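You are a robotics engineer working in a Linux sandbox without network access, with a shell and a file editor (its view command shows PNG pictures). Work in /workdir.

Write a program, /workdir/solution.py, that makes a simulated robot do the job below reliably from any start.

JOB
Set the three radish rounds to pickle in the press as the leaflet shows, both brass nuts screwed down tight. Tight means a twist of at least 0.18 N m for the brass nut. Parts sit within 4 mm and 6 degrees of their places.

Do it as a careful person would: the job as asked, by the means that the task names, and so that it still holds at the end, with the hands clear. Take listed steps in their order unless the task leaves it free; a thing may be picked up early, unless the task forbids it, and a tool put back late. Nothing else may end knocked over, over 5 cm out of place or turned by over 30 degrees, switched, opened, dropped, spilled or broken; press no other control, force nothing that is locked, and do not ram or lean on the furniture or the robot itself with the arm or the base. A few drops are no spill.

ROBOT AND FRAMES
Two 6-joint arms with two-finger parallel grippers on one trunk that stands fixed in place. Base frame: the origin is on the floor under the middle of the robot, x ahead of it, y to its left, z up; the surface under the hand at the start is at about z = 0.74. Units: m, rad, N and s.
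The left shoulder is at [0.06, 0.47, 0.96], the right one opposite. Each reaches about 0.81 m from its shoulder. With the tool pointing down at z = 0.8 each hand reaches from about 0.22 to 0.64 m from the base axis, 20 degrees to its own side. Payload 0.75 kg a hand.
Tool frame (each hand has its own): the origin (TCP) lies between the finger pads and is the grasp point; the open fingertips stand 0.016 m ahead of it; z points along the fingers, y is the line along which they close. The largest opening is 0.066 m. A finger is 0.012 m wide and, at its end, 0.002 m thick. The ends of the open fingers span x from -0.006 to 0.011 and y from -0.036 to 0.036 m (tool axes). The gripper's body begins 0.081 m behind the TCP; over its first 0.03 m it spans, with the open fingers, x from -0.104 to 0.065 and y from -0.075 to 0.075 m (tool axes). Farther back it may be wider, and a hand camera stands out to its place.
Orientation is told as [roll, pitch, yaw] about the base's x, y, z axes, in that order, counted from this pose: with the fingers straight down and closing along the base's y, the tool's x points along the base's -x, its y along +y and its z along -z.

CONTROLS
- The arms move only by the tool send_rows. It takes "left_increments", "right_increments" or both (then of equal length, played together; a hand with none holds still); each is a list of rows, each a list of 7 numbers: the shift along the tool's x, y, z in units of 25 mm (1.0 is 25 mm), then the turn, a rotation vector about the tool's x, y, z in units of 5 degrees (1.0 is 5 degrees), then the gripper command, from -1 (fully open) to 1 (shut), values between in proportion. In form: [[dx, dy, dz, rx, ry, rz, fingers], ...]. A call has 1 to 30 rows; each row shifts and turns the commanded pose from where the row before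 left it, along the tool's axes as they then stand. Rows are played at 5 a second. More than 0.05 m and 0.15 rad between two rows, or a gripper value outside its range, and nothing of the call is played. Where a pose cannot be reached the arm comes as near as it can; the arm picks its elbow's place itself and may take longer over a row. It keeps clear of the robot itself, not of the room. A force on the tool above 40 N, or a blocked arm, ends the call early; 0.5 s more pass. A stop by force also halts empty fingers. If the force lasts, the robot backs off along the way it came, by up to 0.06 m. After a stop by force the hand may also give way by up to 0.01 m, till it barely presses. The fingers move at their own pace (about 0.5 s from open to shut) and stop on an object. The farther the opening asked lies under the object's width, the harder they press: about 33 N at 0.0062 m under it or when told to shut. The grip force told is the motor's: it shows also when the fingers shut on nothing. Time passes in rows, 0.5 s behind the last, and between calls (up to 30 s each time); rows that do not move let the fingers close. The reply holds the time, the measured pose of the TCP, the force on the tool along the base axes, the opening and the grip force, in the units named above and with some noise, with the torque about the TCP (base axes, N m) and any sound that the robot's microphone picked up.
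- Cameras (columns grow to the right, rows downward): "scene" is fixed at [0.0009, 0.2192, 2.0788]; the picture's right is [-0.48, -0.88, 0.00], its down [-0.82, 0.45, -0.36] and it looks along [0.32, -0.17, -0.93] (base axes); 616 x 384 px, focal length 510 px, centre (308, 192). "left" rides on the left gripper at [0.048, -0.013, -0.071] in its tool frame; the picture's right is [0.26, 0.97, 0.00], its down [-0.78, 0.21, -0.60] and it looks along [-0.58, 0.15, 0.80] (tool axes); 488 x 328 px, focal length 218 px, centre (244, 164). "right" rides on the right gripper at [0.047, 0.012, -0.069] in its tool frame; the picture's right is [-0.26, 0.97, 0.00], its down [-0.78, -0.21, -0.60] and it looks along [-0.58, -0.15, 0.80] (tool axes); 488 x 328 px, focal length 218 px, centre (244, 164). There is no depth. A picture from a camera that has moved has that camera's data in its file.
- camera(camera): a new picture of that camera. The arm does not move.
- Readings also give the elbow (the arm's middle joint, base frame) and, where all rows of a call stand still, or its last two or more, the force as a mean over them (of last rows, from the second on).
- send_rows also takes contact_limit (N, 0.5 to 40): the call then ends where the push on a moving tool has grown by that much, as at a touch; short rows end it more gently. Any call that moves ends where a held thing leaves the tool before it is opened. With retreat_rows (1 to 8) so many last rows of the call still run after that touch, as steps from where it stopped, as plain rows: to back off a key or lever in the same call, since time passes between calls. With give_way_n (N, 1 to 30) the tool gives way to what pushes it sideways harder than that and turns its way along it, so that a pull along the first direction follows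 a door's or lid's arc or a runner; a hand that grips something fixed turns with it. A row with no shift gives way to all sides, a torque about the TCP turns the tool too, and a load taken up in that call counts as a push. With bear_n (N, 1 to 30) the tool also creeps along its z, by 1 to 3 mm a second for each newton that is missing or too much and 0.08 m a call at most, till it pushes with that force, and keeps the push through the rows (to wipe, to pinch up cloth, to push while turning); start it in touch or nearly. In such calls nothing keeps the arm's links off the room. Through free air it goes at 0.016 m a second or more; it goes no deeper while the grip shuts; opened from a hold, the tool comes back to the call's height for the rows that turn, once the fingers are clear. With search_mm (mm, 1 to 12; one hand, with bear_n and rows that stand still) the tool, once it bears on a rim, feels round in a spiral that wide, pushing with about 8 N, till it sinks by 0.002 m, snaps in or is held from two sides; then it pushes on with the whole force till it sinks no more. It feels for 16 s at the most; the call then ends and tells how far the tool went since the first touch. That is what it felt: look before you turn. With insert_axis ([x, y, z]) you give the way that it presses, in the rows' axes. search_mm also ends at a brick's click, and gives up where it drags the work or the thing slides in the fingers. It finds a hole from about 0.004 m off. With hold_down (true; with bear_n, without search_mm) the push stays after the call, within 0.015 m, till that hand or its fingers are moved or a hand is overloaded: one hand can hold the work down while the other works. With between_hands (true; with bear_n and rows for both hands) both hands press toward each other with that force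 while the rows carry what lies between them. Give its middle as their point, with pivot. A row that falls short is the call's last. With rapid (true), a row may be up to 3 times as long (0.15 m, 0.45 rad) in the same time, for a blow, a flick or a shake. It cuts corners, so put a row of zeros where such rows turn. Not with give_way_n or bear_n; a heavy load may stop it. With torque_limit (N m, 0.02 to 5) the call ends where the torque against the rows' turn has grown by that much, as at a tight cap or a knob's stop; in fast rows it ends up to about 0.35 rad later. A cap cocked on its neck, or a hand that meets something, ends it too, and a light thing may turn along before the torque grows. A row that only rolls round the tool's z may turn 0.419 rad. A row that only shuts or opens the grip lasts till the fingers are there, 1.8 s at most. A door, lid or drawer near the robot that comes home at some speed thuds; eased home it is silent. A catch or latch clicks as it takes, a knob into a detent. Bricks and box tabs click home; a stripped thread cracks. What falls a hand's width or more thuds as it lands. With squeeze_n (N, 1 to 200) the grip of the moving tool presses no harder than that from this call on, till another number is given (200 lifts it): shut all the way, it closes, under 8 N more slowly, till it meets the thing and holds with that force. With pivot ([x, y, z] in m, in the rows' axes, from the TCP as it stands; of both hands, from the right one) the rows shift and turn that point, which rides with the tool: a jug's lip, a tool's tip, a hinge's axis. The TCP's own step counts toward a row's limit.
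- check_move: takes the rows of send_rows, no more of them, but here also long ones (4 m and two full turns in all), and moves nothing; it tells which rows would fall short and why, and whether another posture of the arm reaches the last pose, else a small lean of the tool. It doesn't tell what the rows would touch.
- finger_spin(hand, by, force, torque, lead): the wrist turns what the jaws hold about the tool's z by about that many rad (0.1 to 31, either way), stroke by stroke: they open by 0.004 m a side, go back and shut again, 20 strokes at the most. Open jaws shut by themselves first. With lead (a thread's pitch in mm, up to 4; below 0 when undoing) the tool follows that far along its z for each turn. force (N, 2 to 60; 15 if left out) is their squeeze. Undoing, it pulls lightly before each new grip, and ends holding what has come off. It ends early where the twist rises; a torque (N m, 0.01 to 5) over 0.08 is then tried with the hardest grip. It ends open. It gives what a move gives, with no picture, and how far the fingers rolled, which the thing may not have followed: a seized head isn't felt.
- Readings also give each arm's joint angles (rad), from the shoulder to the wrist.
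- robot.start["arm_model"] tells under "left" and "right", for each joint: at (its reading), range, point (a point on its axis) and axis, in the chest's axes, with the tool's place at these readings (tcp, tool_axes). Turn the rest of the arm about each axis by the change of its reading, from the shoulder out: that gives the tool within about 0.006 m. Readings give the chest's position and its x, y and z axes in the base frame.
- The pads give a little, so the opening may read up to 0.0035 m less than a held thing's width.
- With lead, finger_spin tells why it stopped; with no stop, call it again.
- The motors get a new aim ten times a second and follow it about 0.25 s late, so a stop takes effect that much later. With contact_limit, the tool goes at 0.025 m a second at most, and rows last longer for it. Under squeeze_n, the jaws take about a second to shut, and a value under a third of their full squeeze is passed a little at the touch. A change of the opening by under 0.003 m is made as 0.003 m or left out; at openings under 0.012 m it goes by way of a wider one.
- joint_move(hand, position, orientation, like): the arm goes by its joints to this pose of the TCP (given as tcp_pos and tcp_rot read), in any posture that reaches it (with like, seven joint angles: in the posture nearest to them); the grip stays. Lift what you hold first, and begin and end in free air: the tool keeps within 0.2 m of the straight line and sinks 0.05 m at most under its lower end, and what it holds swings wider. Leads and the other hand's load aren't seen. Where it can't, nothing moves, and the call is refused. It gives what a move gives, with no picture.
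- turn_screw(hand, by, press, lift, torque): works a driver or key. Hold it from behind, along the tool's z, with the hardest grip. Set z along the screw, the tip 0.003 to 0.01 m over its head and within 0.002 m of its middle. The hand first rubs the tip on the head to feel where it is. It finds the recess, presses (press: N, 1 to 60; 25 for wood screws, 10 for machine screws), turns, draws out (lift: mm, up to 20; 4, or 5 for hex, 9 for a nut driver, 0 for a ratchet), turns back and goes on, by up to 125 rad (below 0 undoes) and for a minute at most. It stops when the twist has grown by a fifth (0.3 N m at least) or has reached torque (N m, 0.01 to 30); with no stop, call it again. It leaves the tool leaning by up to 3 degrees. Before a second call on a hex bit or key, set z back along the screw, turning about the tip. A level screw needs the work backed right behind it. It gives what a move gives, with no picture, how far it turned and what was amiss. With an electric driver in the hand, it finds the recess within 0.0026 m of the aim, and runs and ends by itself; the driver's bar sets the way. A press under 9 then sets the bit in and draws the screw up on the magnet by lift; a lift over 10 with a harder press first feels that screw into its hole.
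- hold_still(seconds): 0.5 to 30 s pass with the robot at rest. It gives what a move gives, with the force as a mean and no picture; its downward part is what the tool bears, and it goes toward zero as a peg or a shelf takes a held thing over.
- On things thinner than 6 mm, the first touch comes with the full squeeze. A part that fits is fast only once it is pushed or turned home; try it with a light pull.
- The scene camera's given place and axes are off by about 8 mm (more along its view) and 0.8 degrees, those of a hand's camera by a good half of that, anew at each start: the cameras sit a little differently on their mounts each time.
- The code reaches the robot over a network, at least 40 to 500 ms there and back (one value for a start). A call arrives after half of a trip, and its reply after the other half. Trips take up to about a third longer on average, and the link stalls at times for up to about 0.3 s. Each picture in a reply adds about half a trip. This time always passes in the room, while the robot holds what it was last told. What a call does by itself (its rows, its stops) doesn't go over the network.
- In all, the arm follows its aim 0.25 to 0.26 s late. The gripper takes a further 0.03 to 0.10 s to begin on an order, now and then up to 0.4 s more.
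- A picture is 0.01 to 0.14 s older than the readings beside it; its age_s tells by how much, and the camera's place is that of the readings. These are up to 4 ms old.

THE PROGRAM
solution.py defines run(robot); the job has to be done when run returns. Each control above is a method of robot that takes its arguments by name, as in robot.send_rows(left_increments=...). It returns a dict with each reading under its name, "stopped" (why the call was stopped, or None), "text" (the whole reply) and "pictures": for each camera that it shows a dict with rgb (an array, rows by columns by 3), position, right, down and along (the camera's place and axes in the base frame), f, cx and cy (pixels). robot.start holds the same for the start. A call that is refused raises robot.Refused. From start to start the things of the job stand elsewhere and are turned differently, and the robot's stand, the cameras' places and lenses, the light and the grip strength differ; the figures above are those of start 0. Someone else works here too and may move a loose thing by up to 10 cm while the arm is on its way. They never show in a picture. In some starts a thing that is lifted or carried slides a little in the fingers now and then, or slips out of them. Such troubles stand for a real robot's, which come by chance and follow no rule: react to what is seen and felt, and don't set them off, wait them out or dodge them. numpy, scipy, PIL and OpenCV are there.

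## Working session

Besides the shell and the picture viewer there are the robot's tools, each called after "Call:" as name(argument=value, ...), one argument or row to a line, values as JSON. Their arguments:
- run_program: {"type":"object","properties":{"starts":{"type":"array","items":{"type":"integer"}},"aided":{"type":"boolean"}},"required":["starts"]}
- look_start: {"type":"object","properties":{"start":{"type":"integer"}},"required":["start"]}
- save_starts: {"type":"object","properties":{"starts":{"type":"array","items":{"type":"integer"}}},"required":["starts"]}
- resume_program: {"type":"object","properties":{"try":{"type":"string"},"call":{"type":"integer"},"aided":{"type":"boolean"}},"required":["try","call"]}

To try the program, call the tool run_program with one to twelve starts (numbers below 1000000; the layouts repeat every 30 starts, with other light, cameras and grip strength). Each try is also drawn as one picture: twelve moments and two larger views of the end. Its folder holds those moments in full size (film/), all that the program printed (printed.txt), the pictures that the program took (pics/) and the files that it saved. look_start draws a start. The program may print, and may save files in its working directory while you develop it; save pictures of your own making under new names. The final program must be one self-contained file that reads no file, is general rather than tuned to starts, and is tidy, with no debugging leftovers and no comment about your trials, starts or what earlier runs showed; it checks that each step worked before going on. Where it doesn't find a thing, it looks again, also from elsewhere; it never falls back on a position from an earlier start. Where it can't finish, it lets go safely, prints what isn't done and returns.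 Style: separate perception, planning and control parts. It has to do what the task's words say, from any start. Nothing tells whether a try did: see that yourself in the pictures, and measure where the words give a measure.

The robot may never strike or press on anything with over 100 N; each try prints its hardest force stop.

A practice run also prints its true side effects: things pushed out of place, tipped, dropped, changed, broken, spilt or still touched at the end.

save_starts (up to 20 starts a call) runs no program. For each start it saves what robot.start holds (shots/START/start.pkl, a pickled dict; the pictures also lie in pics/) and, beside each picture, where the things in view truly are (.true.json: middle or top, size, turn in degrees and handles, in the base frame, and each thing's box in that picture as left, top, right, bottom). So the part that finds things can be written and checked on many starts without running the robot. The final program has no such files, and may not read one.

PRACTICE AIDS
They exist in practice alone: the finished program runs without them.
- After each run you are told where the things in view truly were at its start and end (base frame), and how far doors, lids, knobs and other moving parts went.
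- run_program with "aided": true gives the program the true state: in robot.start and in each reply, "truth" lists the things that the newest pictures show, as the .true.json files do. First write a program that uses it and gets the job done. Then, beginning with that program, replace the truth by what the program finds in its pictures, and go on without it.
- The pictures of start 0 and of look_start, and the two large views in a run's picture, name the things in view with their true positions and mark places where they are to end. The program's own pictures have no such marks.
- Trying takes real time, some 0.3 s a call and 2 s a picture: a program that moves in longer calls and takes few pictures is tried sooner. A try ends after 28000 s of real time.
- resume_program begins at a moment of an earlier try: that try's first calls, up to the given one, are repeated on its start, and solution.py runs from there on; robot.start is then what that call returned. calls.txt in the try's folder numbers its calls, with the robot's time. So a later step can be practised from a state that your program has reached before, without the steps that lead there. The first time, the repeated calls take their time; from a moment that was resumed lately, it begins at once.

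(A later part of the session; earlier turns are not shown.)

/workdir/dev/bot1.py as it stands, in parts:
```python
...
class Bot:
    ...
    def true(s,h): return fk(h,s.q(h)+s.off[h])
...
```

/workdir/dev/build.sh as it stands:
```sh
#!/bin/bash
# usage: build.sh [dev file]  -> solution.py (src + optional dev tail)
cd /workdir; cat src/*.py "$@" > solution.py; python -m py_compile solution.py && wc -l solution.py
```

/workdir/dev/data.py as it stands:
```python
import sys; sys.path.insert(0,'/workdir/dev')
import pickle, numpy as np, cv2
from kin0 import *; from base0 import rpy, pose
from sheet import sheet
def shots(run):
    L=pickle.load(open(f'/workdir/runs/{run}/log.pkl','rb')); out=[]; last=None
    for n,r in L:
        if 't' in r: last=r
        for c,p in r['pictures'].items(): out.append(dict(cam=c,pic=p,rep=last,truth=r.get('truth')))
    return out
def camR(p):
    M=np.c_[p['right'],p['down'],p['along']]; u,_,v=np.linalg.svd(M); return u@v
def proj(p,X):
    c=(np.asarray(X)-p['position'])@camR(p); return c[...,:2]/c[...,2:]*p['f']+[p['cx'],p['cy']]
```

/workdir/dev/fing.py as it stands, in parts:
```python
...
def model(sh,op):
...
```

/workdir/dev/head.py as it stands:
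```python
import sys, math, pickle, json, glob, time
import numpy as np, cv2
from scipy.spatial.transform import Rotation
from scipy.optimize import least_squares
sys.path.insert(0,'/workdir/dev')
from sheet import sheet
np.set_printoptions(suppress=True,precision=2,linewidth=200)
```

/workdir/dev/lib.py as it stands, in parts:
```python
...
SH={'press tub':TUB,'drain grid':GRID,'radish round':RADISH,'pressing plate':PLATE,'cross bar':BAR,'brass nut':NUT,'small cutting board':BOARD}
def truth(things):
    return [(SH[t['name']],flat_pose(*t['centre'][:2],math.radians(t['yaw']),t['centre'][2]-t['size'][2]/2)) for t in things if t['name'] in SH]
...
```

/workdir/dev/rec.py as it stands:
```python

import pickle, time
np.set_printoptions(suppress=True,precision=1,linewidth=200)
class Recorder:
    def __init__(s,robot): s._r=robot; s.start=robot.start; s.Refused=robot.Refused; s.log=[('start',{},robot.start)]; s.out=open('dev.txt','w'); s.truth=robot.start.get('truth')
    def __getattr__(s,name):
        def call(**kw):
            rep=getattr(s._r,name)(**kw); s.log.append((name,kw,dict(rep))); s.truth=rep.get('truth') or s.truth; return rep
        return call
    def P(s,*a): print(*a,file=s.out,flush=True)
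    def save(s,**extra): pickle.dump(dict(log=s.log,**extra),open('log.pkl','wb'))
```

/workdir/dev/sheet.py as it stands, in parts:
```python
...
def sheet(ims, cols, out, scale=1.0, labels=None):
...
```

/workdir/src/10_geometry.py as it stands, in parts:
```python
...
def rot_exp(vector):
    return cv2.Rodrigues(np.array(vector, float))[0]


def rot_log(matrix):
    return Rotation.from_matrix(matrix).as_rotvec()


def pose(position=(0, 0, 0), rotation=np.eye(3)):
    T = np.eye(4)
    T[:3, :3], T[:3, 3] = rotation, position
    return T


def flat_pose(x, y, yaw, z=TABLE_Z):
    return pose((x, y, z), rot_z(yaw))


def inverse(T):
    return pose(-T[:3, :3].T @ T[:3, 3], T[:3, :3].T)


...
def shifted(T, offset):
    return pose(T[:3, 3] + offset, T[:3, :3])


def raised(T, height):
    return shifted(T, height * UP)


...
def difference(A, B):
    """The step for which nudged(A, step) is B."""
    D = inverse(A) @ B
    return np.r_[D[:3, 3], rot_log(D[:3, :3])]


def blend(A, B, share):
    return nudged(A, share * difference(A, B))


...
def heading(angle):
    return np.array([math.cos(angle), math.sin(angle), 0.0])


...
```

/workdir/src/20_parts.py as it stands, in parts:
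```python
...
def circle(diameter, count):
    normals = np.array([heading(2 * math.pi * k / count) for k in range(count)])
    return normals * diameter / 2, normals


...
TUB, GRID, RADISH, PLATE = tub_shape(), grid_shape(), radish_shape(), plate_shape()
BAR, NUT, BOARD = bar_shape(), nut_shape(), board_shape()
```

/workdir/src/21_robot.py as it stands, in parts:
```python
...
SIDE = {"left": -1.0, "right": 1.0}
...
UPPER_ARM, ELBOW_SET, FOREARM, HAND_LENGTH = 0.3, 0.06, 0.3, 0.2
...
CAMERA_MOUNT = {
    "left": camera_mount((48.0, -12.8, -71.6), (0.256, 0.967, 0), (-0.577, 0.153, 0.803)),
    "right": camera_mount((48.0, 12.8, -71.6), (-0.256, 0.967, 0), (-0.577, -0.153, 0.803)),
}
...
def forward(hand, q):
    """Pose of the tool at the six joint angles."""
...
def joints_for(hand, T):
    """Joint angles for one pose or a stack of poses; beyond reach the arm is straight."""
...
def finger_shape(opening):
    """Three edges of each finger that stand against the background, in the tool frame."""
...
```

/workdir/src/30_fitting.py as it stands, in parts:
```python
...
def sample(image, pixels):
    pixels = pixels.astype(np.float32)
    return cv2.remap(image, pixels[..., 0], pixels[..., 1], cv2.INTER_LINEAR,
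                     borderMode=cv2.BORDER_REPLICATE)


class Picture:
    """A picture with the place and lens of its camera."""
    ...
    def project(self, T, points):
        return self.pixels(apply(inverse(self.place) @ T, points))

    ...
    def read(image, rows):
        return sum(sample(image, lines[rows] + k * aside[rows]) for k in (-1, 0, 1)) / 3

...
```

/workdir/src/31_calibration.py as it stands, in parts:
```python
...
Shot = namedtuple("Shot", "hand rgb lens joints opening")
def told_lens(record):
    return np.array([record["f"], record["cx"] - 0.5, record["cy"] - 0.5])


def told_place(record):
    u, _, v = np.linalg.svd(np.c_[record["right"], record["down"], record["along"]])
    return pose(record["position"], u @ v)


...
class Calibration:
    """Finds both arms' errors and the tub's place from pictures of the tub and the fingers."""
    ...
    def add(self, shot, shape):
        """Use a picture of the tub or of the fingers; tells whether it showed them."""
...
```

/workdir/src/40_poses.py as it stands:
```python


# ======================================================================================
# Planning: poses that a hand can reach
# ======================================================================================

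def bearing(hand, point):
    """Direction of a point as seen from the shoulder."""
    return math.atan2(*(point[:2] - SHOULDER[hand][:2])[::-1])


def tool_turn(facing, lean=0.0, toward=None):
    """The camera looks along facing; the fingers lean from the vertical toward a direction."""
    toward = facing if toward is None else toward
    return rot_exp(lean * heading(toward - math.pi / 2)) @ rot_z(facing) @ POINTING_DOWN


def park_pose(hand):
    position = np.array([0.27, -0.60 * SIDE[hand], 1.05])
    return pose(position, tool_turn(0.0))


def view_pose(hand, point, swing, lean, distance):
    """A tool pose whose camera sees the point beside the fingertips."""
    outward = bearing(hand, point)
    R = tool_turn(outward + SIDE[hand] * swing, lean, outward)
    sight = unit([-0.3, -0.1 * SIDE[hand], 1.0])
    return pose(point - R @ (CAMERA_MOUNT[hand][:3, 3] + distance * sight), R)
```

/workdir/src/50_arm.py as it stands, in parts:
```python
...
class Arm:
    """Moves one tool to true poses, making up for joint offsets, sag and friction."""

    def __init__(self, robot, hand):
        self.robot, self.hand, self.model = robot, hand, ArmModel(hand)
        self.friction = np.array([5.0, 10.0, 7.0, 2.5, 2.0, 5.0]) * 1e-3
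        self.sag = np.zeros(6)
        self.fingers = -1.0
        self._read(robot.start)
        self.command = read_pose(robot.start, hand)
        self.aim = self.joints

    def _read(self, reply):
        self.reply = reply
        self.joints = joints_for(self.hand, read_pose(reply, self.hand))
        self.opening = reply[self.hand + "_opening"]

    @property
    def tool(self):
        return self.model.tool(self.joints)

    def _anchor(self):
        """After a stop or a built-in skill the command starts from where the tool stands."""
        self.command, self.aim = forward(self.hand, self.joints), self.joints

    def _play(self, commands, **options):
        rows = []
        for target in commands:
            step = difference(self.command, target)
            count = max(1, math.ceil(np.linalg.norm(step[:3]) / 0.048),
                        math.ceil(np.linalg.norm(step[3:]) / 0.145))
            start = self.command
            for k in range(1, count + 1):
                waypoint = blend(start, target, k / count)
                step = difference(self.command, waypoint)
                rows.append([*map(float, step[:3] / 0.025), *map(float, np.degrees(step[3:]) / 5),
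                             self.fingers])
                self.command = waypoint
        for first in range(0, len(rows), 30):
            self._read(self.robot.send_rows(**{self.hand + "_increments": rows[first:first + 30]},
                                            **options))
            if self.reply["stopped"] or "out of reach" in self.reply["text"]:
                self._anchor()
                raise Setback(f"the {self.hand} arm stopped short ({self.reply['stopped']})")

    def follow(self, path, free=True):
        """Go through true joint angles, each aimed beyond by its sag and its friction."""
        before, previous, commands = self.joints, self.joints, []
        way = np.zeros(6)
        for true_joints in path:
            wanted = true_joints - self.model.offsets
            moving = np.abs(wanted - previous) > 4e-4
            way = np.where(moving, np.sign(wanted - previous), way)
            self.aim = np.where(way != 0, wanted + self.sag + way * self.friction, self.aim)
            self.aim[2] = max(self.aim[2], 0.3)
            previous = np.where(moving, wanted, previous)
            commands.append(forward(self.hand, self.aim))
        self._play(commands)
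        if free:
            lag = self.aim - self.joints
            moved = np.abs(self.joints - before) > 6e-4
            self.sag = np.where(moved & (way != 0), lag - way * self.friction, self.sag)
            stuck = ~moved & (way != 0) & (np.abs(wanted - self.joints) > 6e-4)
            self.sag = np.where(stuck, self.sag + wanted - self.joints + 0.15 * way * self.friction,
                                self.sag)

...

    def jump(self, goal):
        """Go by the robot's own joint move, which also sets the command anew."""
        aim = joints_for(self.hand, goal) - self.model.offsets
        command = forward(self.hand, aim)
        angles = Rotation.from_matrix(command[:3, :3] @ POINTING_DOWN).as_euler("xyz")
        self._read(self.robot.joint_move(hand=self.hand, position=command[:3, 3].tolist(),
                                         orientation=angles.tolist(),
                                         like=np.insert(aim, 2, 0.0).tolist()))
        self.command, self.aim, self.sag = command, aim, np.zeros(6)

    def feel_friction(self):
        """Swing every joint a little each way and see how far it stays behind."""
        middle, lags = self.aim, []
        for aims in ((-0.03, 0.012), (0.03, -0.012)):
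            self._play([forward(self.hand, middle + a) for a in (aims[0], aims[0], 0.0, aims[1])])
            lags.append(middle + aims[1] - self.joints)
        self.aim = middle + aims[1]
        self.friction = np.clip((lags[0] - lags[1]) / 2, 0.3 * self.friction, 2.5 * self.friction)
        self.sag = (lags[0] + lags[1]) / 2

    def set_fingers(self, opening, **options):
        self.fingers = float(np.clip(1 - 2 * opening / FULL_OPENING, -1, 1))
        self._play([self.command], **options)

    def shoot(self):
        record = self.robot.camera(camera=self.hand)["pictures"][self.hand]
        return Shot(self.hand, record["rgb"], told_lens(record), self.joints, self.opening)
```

Call:
run_program(
  starts=[21],
  aided=true,
)

```text
start 21: the program ran to its end; ended at 136 s after 134 calls; force stops 0; side effects: none; picture: runs/013_start21/film.png
truly, at the start (base frame, m): radish round middle [0.575, 0.103, 0.751], turned -47.0 degrees; radish round middle [0.304, -0.096, 0.751], turned -89.0 degrees; radish round middle [0.517, -0.291, 0.751], turned -85.0 degrees; press tub middle [0.497, -0.08, 0.799], turned -90.0 degrees; drain grid middle [0.396, 0.144, 0.751], turned 4.0 degrees; pressing plate middle [0.623, -0.094, 0.76], turned -93.0 degrees; cross bar middle [0.606, -0.324, 0.748], turned -81.0 degrees; brass nut middle [0.44, -0.313, 0.749], turned -169.0 degrees; brass nut middle [0.394, -0.258, 0.749], turned 1.0 degrees; small cutting board middle [0.372, -0.08, 0.743], turned -90.0 degrees; thumb nut middle [0.437, -0.58, 0.75], turned -90.0 degrees; noodle chute middle [0.497, 0.298, 0.764], turned 180.0 degrees; fan guard middle [0.607, -0.595, 0.774], turned -90.0 degrees; thumb nut middle [0.437, -0.66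, 0.75], turned -90.0 degrees; noodle chute middle [0.497, 0.368, 0.764], turned 180.0 degrees; leaflet middle [0.807, -0.137, 0.873], turned -85.0 degrees
truly, at the end (base frame, m): radish round middle [0.575, 0.103, 0.751], turned -47.0 degrees; radish round middle [0.304, -0.096, 0.751], turned -89.0 degrees; radish round middle [0.517, -0.291, 0.751], turned -85.0 degrees; press tub middle [0.497, -0.08, 0.799], turned -90.0 degrees; drain grid middle [0.396, 0.144, 0.751], turned 4.0 degrees; pressing plate middle [0.623, -0.094, 0.76], turned -93.0 degrees; cross bar middle [0.606, -0.324, 0.748], turned -81.0 degrees; brass nut middle [0.44, -0.313, 0.749], turned -169.0 degrees; brass nut middle [0.394, -0.258, 0.749], turned 1.0 degrees; noodle chute middle [0.497, 0.298, 0.764], turned 180.0 degrees; small cutting board middle [0.372, -0.08, 0.743], turned -90.0 degrees; noodle chute middle [0.497, 0.368, 0.764], turned 180.0 degrees; thumb nut middle [0.437, -0.58, 0.75], turned -90.0 degrees; thumb nut middle [0.437, -0.66, 0.75], turned -90.0 degrees; noodle chute middle [0.497, 0.438, 0.764], turned 180.0 degrees; leaflet middle [0.807, -0.137, 0.873], turned -85.0 degrees
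```

```bash
cd /workdir; cat runs/013*/dev.txt | tr -s ' '
```

```text
j 5 [-8 -3 -4 -3 4 1 4 6 6 13 11 13 13 18 20 22 25 31 31 34 34] others sd [0.4 0.8 1.5 1.4 4.7 2.8]
j 4 [-3 6 10 11 10 13 18 18 25 24 22 25 27 27 29 41 41 41 41 39 50] others sd [0. 0.5 1.7 2.5 4.1 4. ]
j 3 [-1 0 -1 2 4 7 11 14 18 18 18 21 21 23 23 27 30 34 35 39 41] others sd [0. 0. 2.2 1.6 4.9 2.7]
j 2 [ 0 2 2 2 6 6 11 11 11 14 14 18 21 23 32 34 34 34 34 35 37] others sd [0.4 0. 2.3 1.5 4. 4.4]
j 1 [26 26 26 26 28 28 28 28 29 36 36 38 38 47 47 49 52 52 54 56 57] others sd [0. 2.4 1.3 2. 3.2 3.2]
j 0 [ 0 0 0 0 0 2 5 7 7 9 11 12 14 18 21 23 25 28 28 30 32] others sd [1.2 0.7 1.2 1. 2.7 2.9]
```

```bash
cd /workdir; python - <<'E'
s=open('src/50_arm.py').read()
a=s.index('    def follow(self'); b=s.index('    def jump(self')
s=s[:a]+'''    def follow(self, path, **options):
        """Go through true joint angles; a joint that turns back is aimed beyond its friction."""
        previous, commands = self.true_joints, []
        for wanted in path:
            change = np.where(np.abs(wanted - previous) > 1e-3, wanted - previous, 0.0)
            way = np.where(change != 0, np.sign(change), self.way)
            self.aim = self.aim + change + (way - self.way) * self.FRICTION
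            self.aim[2] = max(self.aim[2], 0.3)
            self.way, previous = way, previous + change
            commands.append(forward(self.hand, self.aim))
        self._play(commands, **options)

    def move(self, goal, pace=0.03):
        """Straight through free air."""
        self.follow(straight_path(self.hand, self.tool, goal, pace))

    def nudge(self, goal):
        """A short step. The big joints stick, so the wrist makes up for their last millimetres."""
        now, wanted = self.true_joints, joints_for(self.hand, goal)
        gap = shifted(goal, -HAND_LENGTH * goal[:3, 2]) - shifted(self.tool, -HAND_LENGTH * self.tool[:3, 2])
        if abs(wanted[0] - now[0]) < 0.0035:
            wanted[0] = now[0]
        if abs(gap[:3, 3] @ heading(bearing(self.hand, goal[:3, 3]))) < 0.002 and abs(gap[2, 3]) < 0.002:
            wanted[1:3] = now[1:3]
        reached = forward(self.hand, wanted)
        wrist = reached[:3, 3] - HAND_LENGTH * reached[:3, 2]
        across = (goal[:2, 3] - wrist[:2]) / HAND_LENGTH
        axis = np.r_[across, -math.sqrt(1 - across @ across)]
        R = rot_exp(np.cross(goal[:3, 2], axis)) @ goal[:3, :3]
        wanted = joints_for(self.hand, pose(wrist + HAND_LENGTH * axis, R))
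        self.follow([now + 0.7 * (wanted - now), wanted])

    def miss(self, goal):
        """How far the tool is off sideways, in height and in its turn about the vertical."""
        gap = self.tool[:3, 3] - goal[:3, 3]
        return np.linalg.norm(gap[:2]), gap[2], rot_log(self.tool[:3, :3] @ goal[:3, :3].T)[2]

    def settle(self, goal, within, turn=0.012):
        for _ in range(8):
            aside, above, twist = self.miss(goal)
            if aside < within and abs(above) < 0.003 and abs(twist) < turn:
                break
            self.nudge(goal)

'''+s[b:]
a=s.index('    def feel_friction'); b=s.index('    def set_fingers')
s=s[:a]+s[b:]
s=s.replace('''        self.friction = np.array([5.0, 10.0, 7.0, 2.5, 2.0, 5.0]) * 1e-3
        self.sag = np.zeros(6)
''','''        self.way = np.zeros(6)
''').replace('''    def __init__(self, robot, hand):
        self.robot, self.hand, self.model''','''    FRICTION = np.array([3.5, 9.0, 4.0, 1.0, 0.5, 2.0]) * 1e-3  # how far a moving joint trails

    def __init__(self, robot, hand):
        self.robot, self.hand, self.model''').replace('''    @property
    def tool(self):''','''    @property
    def true_joints(self):
        return self.joints + self.model.offsets

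    @property
    def tool(self):''').replace("self.command, self.aim, self.sag = command, aim, np.zeros(6)","self._anchor()").replace('''        self.command, self.aim = forward(self.hand, self.joints), self.joints
''','''        self.command, self.aim = forward(self.hand, self.joints), self.joints
        self.way = np.zeros(6)
''').replace('''        return Shot(self.hand, record["rgb"], told_lens(record), self.joints, self.opening)''','''        joints = joints_for(self.hand, told_place(record) @ inverse(CAMERA_MOUNT[self.hand]))
        return Shot(self.hand, record["rgb"], told_lens(record), joints, self.opening)''')
open('src/50_arm.py','w').write(s)
open('src/40_poses.py','a').write('''

def easing(length):
    """Shares of a way that is so many rows long, with the last rows slowing down."""
    left = np.r_[np.arange(math.ceil(length - 0.6) - 1, -1, -1) + 0.6, 0.15]
    return np.r_[1 - left[left < length] / max(length, 1e-6), 1.0]


def straight_path(hand, start, goal, pace):
    step = difference(start, goal)
    length = max(np.linalg.norm(step[:3]) / pace, np.linalg.norm(step[3:]) / (4 * pace))
    return [joints_for(hand, blend(start, goal, share)) for share in easing(length)]


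def joint_path(hand, start, goal, pace):
    length = max(np.linalg.norm((goal - start)[:3]) * 0.5 / pace,
                 np.linalg.norm((goal - start)[3:]) / (3.5 * pace))
    return [start + share * (goal - start) for share in easing(length)]
''')
E
cat > dev/m1.py <<'E'
def run(robot):
    robot=Recorder(robot); P=robot.P; D={'shots':[]}
    try:
        arms={h:Arm(robot,h) for h in SIDE}
        for h,a in arms.items(): a.jump(park_pose(h))
        r=robot.camera(camera='scene'); D['scene']=r['pictures']['scene']; D['truth']=r['truth']
        t=[t for t in r['truth'] if t['name']=='press tub'][0]; tub=flat_pose(t['centre'][0]+.01,t['centre'][1]-.01,math.radians(t['yaw']))
        C=Calibration({h:a.model for h,a in arms.items()},tub); rng=np.random.default_rng(0)
        for h,a in arms.items():
            for k,(sw,le,d) in enumerate(((90,45,.42),(-60,45,.42),(-80,15,.25),(110,15,.25))):
                g=view_pose(h,tub[:3,3]+[0,0,.04],math.radians(sw),math.radians(le),d)
                while joints_for(h,g)[2]<.7: g=shifted(g,-.01*heading(bearing(h,g[:3,3])))
                a.follow(joint_path(h,a.true_joints,joints_for(h,g),.04))
                s=a.shoot(); D['shots'].append(s._asdict())
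                if k==0: P('fingers',C.add(s,finger_shape(s.opening)))
                P(h,k,C.add(s,TUB),np.array(a.miss(g))*1e3,(a.aim-a.joints)*1e3,a.reply['t'])
            for k in range(2):
                g=pose((.5,-.11*SIDE[h],.95),tool_turn(1.57*SIDE[h])) if k else pose((.5,-.02*SIDE[h],.95),tool_turn(1.57*SIDE[h],.35))
                a.move(g); e=[a.miss(g)]
                for i in range(5): a.nudge(g); e.append(a.miss(g))
                for i in range(4): g=raised(g,-.005); a.nudge(g); e.append(a.miss(g))
                P(np.array(e).T*1e3)
            a.jump(park_pose(h))
        D['cal']={h:a.model.errors for h,a in arms.items()}; D['tub']=C.tub
        for h in SIDE: e=arms[h].model.errors; P(h,np.degrees(e[:6]),(arms[h].model.mount-CAMERA_MOUNT[h])[:3,3]*1e3,np.degrees(e[9:12]),round(e[12]*100,2),e[13:])
        P('tub',difference(flat_pose(*t['centre'][:2],math.radians(t['yaw'])),C.tub)*1e3)
    finally:
        robot.save(**D)
E
dev/build.sh dev/rec.py dev/m1.py
```

```text
895 solution.py
```

Call:
run_program(
  starts=[21,5],
  aided=true,
)

```text
start 21: the program ran to its end; ended at 107 s after 62 calls; force stops 0; side effects: none; picture: runs/014_start21/film.png
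truly, at the start (base frame, m): radish round middle [0.575, 0.103, 0.751], turned -47.0 degrees; radish round middle [0.304, -0.096, 0.751], turned -89.0 degrees; radish round middle [0.517, -0.291, 0.751], turned -85.0 degrees; press tub middle [0.497, -0.08, 0.799], turned -90.0 degrees; drain grid middle [0.396, 0.144, 0.751], turned 4.0 degrees; pressing plate middle [0.623, -0.094, 0.76], turned -93.0 degrees; cross bar middle [0.606, -0.324, 0.748], turned -81.0 degrees; brass nut middle [0.44, -0.313, 0.749], turned -169.0 degrees; brass nut middle [0.394, -0.258, 0.749], turned 1.0 degrees; small cutting board middle [0.372, -0.08, 0.743], turned -90.0 degrees; thumb nut middle [0.437, -0.58, 0.75], turned -90.0 degrees; noodle chute middle [0.497, 0.298, 0.764], turned 180.0 degrees; fan guard middle [0.607, -0.595, 0.774], turned -90.0 degrees; thumb nut middle [0.437, -0.66, 0.75], turned -90.0 degrees; noodle chute middle [0.497, 0.368, 0.764], turned 180.0 degrees; leaflet middle [0.807, -0.137, 0.873], turned -85.0 degrees
truly, at the end (base frame, m): radish round middle [0.575, 0.103, 0.751], turned -47.0 degrees; radish round middle [0.304, -0.096, 0.751], turned -89.0 degrees; radish round middle [0.517, -0.291, 0.751], turned -85.0 degrees; press tub middle [0.497, -0.08, 0.799], turned -90.0 degrees; drain grid middle [0.396, 0.144, 0.751], turned 4.0 degrees; pressing plate middle [0.623, -0.094, 0.76], turned -93.0 degrees; cross bar middle [0.606, -0.324, 0.748], turned -81.0 degrees; brass nut middle [0.44, -0.313, 0.749], turned -169.0 degrees; brass nut middle [0.394, -0.258, 0.749], turned 1.0 degrees; short post middle [0.367, 0.512, 0.771], turned -90.0 degrees; short post middle [0.412, 0.512, 0.771], turned -90.0 degrees; medium post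 middle [0.457, 0.512, 0.791], turned -90.0 degrees; thumb nut middle [0.437, -0.58, 0.75], turned -90.0 degrees; thumb nut middle [0.437, -0.66, 0.75], turned -90.0 degrees; medium post middle [0.502, 0.512, 0.791], turned -90.0 degrees; tall post middle [0.547, 0.512, 0.811], turned -90.0 degrees

start 5: the program ran to its end; ended at 115 s after 62 calls; force stops 0; side effects: none; picture: runs/014_start5/film.png
truly, at the start (base frame, m): radish round middle [0.355, 0.197, 0.757], turned 19.0 degrees; radish round middle [0.642, 0.372, 0.751], turned 52.0 degrees; radish round middle [0.314, -0.039, 0.751], turned 77.0 degrees; press tub middle [0.488, 0.121, 0.799], turned -87.0 degrees; drain grid middle [0.439, 0.331, 0.751], turned 170.0 degrees; pressing plate middle [0.636, 0.047, 0.76], turned -113.0 degrees; cross bar middle [0.609, -0.167, 0.748], turned -132.0 degrees; brass nut middle [0.466, -0.102, 0.749], turned 164.0 degrees; brass nut middle [0.368, -0.103, 0.749], turned 94.0 degrees; small cutting board middle [0.348, 0.16, 0.743], turned -92.0 degrees; thumb nut middle [0.437, -0.38, 0.75], turned -90.0 degrees; noodle chute middle [0.497, 0.498, 0.764], turned 180.0 degrees; thumb nut middle [0.437, -0.46, 0.75], turned -90.0 degrees; fan guard middle [0.607, -0.395, 0.774], turned -90.0 degrees
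truly, at the end (base frame, m): radish round middle [0.355, 0.197, 0.757], turned 19.0 degrees; radish round middle [0.642, 0.372, 0.751], turned 52.0 degrees; radish round middle [0.314, -0.039, 0.751], turned 77.0 degrees; press tub middle [0.488, 0.121, 0.799], turned -87.0 degrees; drain grid middle [0.439, 0.331, 0.751], turned 170.0 degrees; pressing plate middle [0.636, 0.047, 0.76], turned -113.0 degrees; cross bar middle [0.609, -0.167, 0.748], turned -132.0 degrees; brass nut middle [0.466, -0.102, 0.749], turned 164.0 degrees; brass nut middle [0.368, -0.103, 0.749], turned 94.0 degrees; short post middle [0.367, 0.712, 0.771], turned -90.0 degrees; short post middle [0.412, 0.712, 0.771], turned -90.0 degrees; medium post middle [0.457, 0.712, 0.791], turned -90.0 degrees; medium post middle [0.502, 0.712, 0.791], turned -90.0 degrees; thumb nut middle [0.437, -0.46, 0.75], turned -90.0 degrees; noodle chute middle [0.497, 0.568, 0.764], turned 180.0 degrees; noodle chute middle [0.497, 0.638, 0.764], turned 180.0 degrees
```

```bash
cd /workdir; cat runs/014*/dev.txt | tr -s ' '
```

```text
fingers True
left 0 True [ 5.8 -9.6 -1.1] [ 4. 1.2 -10.1 38.2 3.2 -31.6] 11.0
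left 1 True [ 13.1 -9.4 -10.8] [ -2.2 -6.4 -15.5 37.2 -14.2 -26. ] 17.8
left 2 True [ 9. 6.5 -16.9] [-12.4 3.6 -43.9 25.5 15.4 -7.9] 22.6
left 3 True [3.2 2.5 5.5] [ -7.9 -7.3 -16.9 15.8 -3.4 -9.7] 29.0
[[ 17.2 18.7 22.2 22.7 19.8 18.7 26.7 34.3 9.2 3. ]
 [-44.7 -55.5 -55.6 -46.8 -63.5 -38.5 -59.7 -72.3 -32.5 -1.3]
 [-10.3 4.1 9.2 2.1 1.3 -0.1 4.2 2.2 1. 2. ]]
[[ 2.8 1.2 0.6 1.4 0.3 1.8 0.3 1.7 0.9 0.3]
 [ 1.7 0.9 0.8 1.2 3.1 -4.3 1.8 1.1 0.6 0.7]
 [ 1.7 -0.4 -0.6 -2.5 -2.6 -0.3 2.7 0.8 -0.8 -1.5]]
fingers True
right 0 True [ 6.8 -4.5 101.4] [ 6.5 -5.2 -1. 21.5 -3.7 -20.8] 61.4
right 1 True [ 9.3 -8.6 10.1] [ -0.5 -1.9 -16.9 16.4 -10.8 -11.6] 70.0
right 2 True [ 2.5 -2.6 -5.2] [ -8.7 -1.6 -29.7 13.1 6.9 -12.1] 75.0
right 3 True [ 1. 0.6 -2.9] [ -8.5 -25.1 -10.3 14.7 -6.2 -15.1] 81.1
[[ 16.6 24. 18.7 11.6 11.2 18.3 28.5 30. 9.6 2.7]
 [-35.8 -63.5 -54.2 -27.7 -33. -45.2 -66.7 -67.1 -28.3 -6.7]
 [ 5. -5.7 -6.3 1. -4.2 0. 1. 0.3 -7. -4.3]]
[[ 3.4 1.5 0.6 0.9 0.6 0.6 0.6 0.8 0.1 0.8]
 [-1.3 4.2 0. -0.1 -3. 4.3 3.2 -2.7 -0.8 -1. ]
 [-4.6 -1.7 -2.3 -1.2 0.8 1.4 1.6 0.4 1.4 0.1]]
left [ 0.3 -0.1 0.1 -2.2 0.5 2.6] [ 1. -1.1 -0.5] [ 0.6 -0. 0.7] -1.47 [ 2.4 -0.5]
right [ 1.9 0.9 -0.2 -4.3 -2.3 -5.7] [ 0.1 -5.2 2.6] [-0.2 -0.1 -0.3] -0.77 [-0.4 -0.3]
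tub [-3.1 4.9 -2.3 -0.1 -1. 17.6]
fingers True
left 0 True [ 8.2 -8.3 -16.7] [ -3.3 4. -0.5 32.3 -4. -39.1] 11.3
left 1 True [11.9 -9.5 9.6] [-19. 2.5 -19.1 42.2 -20.2 -42.8] 20.1
left 2 True [ 4. -2.9 -6.5] [-12.3 8. -34.5 20.3 10.5 -16.7] 25.4
left 3 True [ 3.5 -0.6 6.7] [ -9.2 -22.3 -8.8 12.4 0.4 -14.8] 31.8
[[ 16.9 19.6 8.3 24.1 18.1 18.5 23.2 27.7 6.1 0.9]
 [-37.9 -48.2 -30.2 -56. -51.3 -51.7 -57. -51.5 -17.4 -1.7]
 [-14.1 4.7 6.4 3.6 1.5 1.3 1.6 -5.4 -2.3 -0.8]]
[[ 3.7 1.9 1.1 1. 1.3 0.3 0.3 0.8 0.5 0.5]
 [-2.6 -4.5 -6.6 9.9 -2.2 -1.2 1.1 -1. 0.1 1.1]
 [ 9.9 0.3 0. 1.5 0.9 -5.3 -1.6 -2.2 -0.8 -1.1]]
fingers True
right 0 True [ 8.5 -15.4 -33.8] [ 4.8 4. -19.4 38.3 -2.6 -37.9] 66.9
right 1 True [ 7.8 -3.4 -1.5] [ 3.6 -4.5 -19.3 32.7 -4.1 -22.6] 74.2
right 2 True [ 4.7 -0. -1.9] [ -6.7 -3.8 -25. 15.2 2.7 -7.1] 79.3
right 3 True [ 2.1 -2.6 -4.6] [ -6.6 -36.9 2.3 14.2 -9.6 -13.5] 85.8
[[ 14. 14.5 22. 19.1 19.4 20.4 18.2 20. 5.9 1.1]
 [-28.5 -52.9 -43.3 -48.6 -54.1 -42. -54.7 -49.4 -14.6 0.2]
 [ 12.2 -7. -3.6 -11.1 -1.7 6.5 0.7 -3.9 -3.5 3.6]]
[[ 3.8 1.1 0.6 0.8 1. 2.1 0.5 1. 1. 1.6]
 [-2. 3.3 -2.1 1.8 3.3 3.6 -8.9 6.6 -5.7 -0.5]
 [ 0.8 0.4 0.6 0.5 0.4 2.4 0.4 -1.2 -0.2 -1.2]]
left [-0.1 0.4 0.3 -1.2 2.5 0.2] [-1. 1.1 2.1] [-0.1 0. -0.3] -0.92 [ 1.2 -0.4]
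right [ 0.5 0.9 -0.7 -0.7 1.5 3. ] [-3.3 1.8 -2.1] [-0.2 -0.4 -0.4] -1.44 [ 0.1 -0.7]
tub [-3.2 -6.7 -0.7 -1.5 -0.4 12.9]
```

```bash
cd /workdir; python - <<'E'
s=open('src/50_arm.py').read()
s=s.replace('''like=np.insert(aim, 2, 0.0).tolist()))
        self._anchor()''','''like=np.insert(aim, 2, 0.0).tolist()))
        self.command, self.aim, self.way = command, aim, np.zeros(6)''').replace("[3.5, 9.0, 4.0,","[3.5, 7.5, 4.0,")
open('src/50_arm.py','w').write(s)
E
cat > tmp/x.py <<'E'
exec(open('/workdir/dev/lib.py').read())
ims=[]
recs=[pickle.load(open(f,'rb'))['scene'] for f in sorted(glob.glob('runs/01[04]*/log.pkl'))]+[pickle.load(open(f'shots/{s}/start.pkl','rb'))['pictures']['scene'] for s in (2,3,9,13,17,28)]
for r in recs:
    p=Picture(r['rgb'],told_place(r),told_lens(r))
    X,Y=np.meshgrid(np.arange(.82,.2,-.002),np.arange(.62,-.62,-.002),indexing='ij')
    ims.append(sample(r['rgb'],p.project(np.eye(4),np.dstack([X,Y,0*X+.752])))[:,:,::-1].copy())
sheet(ims[:9],3,'tmp/a.png')
E
python tmp/x.py
```

```text
(no output)
```

View /workdir/tmp/a.png

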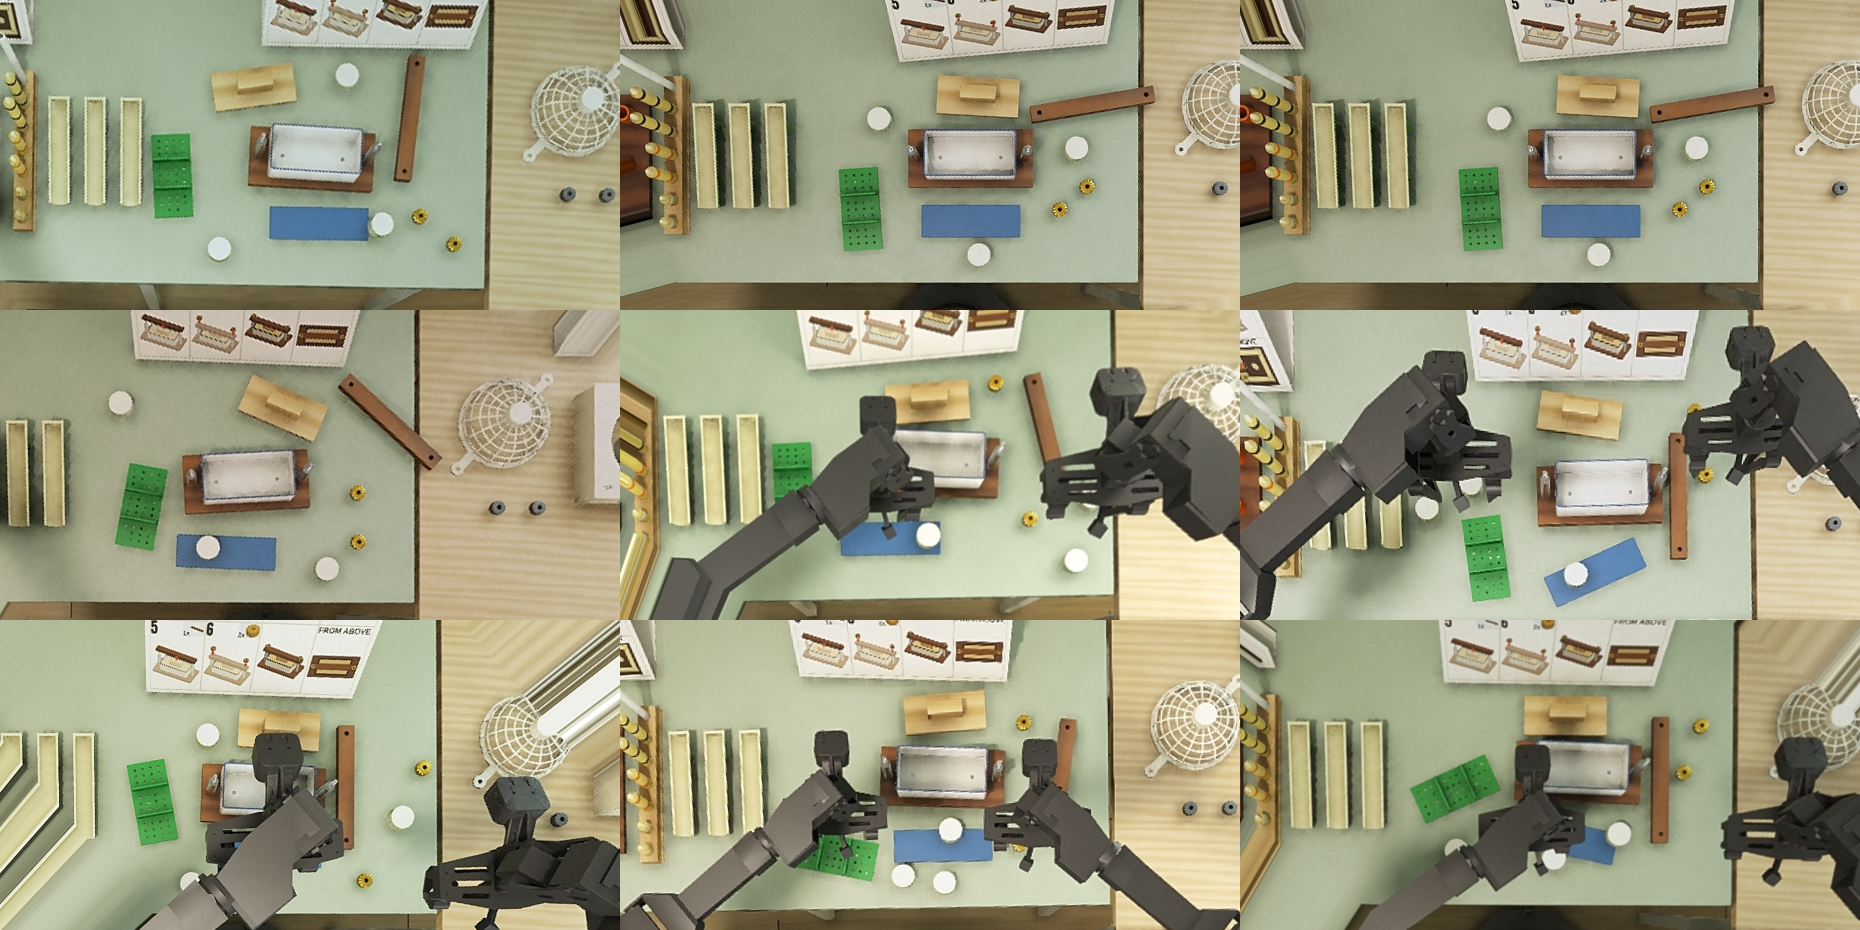

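```bash
cd /workdir; cat > tmp/x.py <<'E'
exec(open('/workdir/dev/lib.py').read())
A={}
for s in range(30):
    r=pickle.load(open(f'shots/{s}/start.pkl','rb'))['pictures']['scene']; p=Picture(r['rgb'],told_place(r),told_lens(r))
    th=json.load(open(f'shots/{s}/pics/000_scene.true.json'))['things']
    L=p._logs; F=np.dstack([L[...,0]-L[...,1],L[...,2]-L[...,1],L[...,1]])
    X,Y=np.meshgrid(np.arange(.68,.3,-.004),np.arange(.3,-.3,-.004),indexing='ij'); f=sample(F,p.project(np.eye(4),np.dstack([X,Y,0*X+.74]))).reshape(-1,3)
    f=f[(f[:,2]>4.7)]; m=np.median(f,0)
    for k in range(4): m=np.median(f[(np.abs(f-m)<[.08,.08,.3]).all(1)],0)
    A.setdefault('table',[]).append(m); g=f[(np.abs(f-m)<[.1,.1,.4]).all(1)]; A.setdefault('tsd',[]).append(g.std(0))
    for t in th:
        if t['name'] not in SH or 'box' not in t: continue
        T=truth([t])[0][1]; sh=SH[t['name']]; b=np.array(t['box']); uv=p.project(T,sh.corners); off=(b[:2]+b[2:])/2-.5-(uv.min(0)+uv.max(0))/2
        P={TUB:[[x,y,.014] for x in(-.115,.115) for y in (-.04,.04)],NUT:circle(.018,8)[0]+[0,0,.018],RADISH:circle(.02,8)[0]+[0,0,.022]}.get(sh)
        if P is None: P=[[x*sh.size[0],y*sh.size[1],.008] for x in np.linspace(-.4,.4,9) for y in(-.25,.25)]
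        v=sample(F,(p.project(T,np.array(P))+off)[None])[0]-m; v=v[np.linalg.norm(v[:,:2],axis=1)>.2] if sh is not RADISH else v[v[:,2]>0]
        if len(v)>2: A.setdefault(t['name'],[]).append(np.median(v,0))
for k,v in A.items(): print(k,len(v),np.percentile(v,[0,10,50,90,100],axis=0).T.ravel())
E
python tmp/x.py
```

```text
table 30 [-0.13 -0.09 -0.05 -0.02  0.   -0.21 -0.19 -0.15 -0.11  0.    5.18  5.22  5.31  5.4   5.57]
tsd 30 [0.01 0.02 0.02 0.03 0.03 0.02 0.03 0.03 0.04 0.04 0.04 0.1  0.11 0.12 0.13]
radish round 86 [0.   0.03 0.05 0.08 0.11 0.   0.08 0.12 0.15 0.18 0.   0.14 0.19 0.27 0.32]
drain grid 30 [-0.77 -0.72 -0.68 -0.59 -0.41 -0.62 -0.59 -0.55 -0.48 -0.41 -0.54 -0.44 -0.27 -0.21 -0.12]
pressing plate 30 [ 0.    0.15  0.19  0.22  0.25 -0.31 -0.28 -0.23 -0.2  -0.18 -0.19 -0.11 -0.07 -0.01  0.05]
cross bar 30 [ 0.23  0.35  0.38  0.42  0.43 -0.32 -0.27 -0.24 -0.2  -0.15 -0.64 -0.61 -0.55 -0.47 -0.24]
brass nut 57 [ 0.    0.15  0.21  0.25  0.29 -1.07 -0.91 -0.78 -0.66 -0.52 -0.4  -0.26 -0.15 -0.01  0.09]
small cutting board 28 [-0.34 -0.33 -0.28 -0.26 -0.17  0.15  0.38  0.41  0.44  0.46 -0.68 -0.56 -0.4  -0.32 -0.15]
press tub 20 [ 0.32  0.36  0.4   0.44  0.44 -0.31 -0.29 -0.22 -0.2  -0.14 -0.89 -0.77 -0.7  -0.62 -0.55]
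```

```bash
cd /workdir; cat > tmp/x.py <<'E'
exec(open('/workdir/dev/lib.py').read())
o=[]
for s in range(30):
    P=pickle.load(open(f'shots/{s}/start.pkl','rb'))['pictures']
    for c,r in P.items(): o.append(((r['rgb'].min(2)>246).mean(),np.percentile(r['rgb'][...,1],80),s,c,r['rgb']))
o.sort(key=lambda x:-x[0]); print([(round(a,2),s,c[0]) for a,b,s,c,_ in o[:14]]); d=sorted(o,key=lambda x:x[1]); print([(b,s,c[0]) for a,b,s,c,_ in d[:6]])
sc=[x for x in o if x[3]=='scene'][:2]; hc=[x for x in o if x[3]!='scene'][:3]
sheet([x[4][:,:,::-1].copy() for x in sc+hc+d[:1]],3,'tmp/a.png',1,[x[2:4] for x in sc+hc+d[:1]])
E
python tmp/x.py
```

```text
[(np.float64(0.39), 29, 's'), (np.float64(0.28), 0, 'l'), (np.float64(0.13), 20, 'l'), (np.float64(0.11), 9, 'l'), (np.float64(0.1), 19, 'l'), (np.float64(0.1), 13, 'l'), (np.float64(0.09), 10, 'l'), (np.float64(0.09), 6, 'r'), (np.float64(0.08), 25, 'l'), (np.float64(0.08), 8, 'l'), (np.float64(0.06), 18, 'l'), (np.float64(0.05), 1, 'l'), (np.float64(0.05), 7, 'l'), (np.float64(0.05), 28, 'r')]
[(np.float64(179.0), 26, 'r'), (np.float64(180.0), 17, 's'), (np.float64(181.0), 5, 's'), (np.float64(181.0), 26, 'l'), (np.float64(186.0), 19, 'r'), (np.float64(188.0), 24, 's')]
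```

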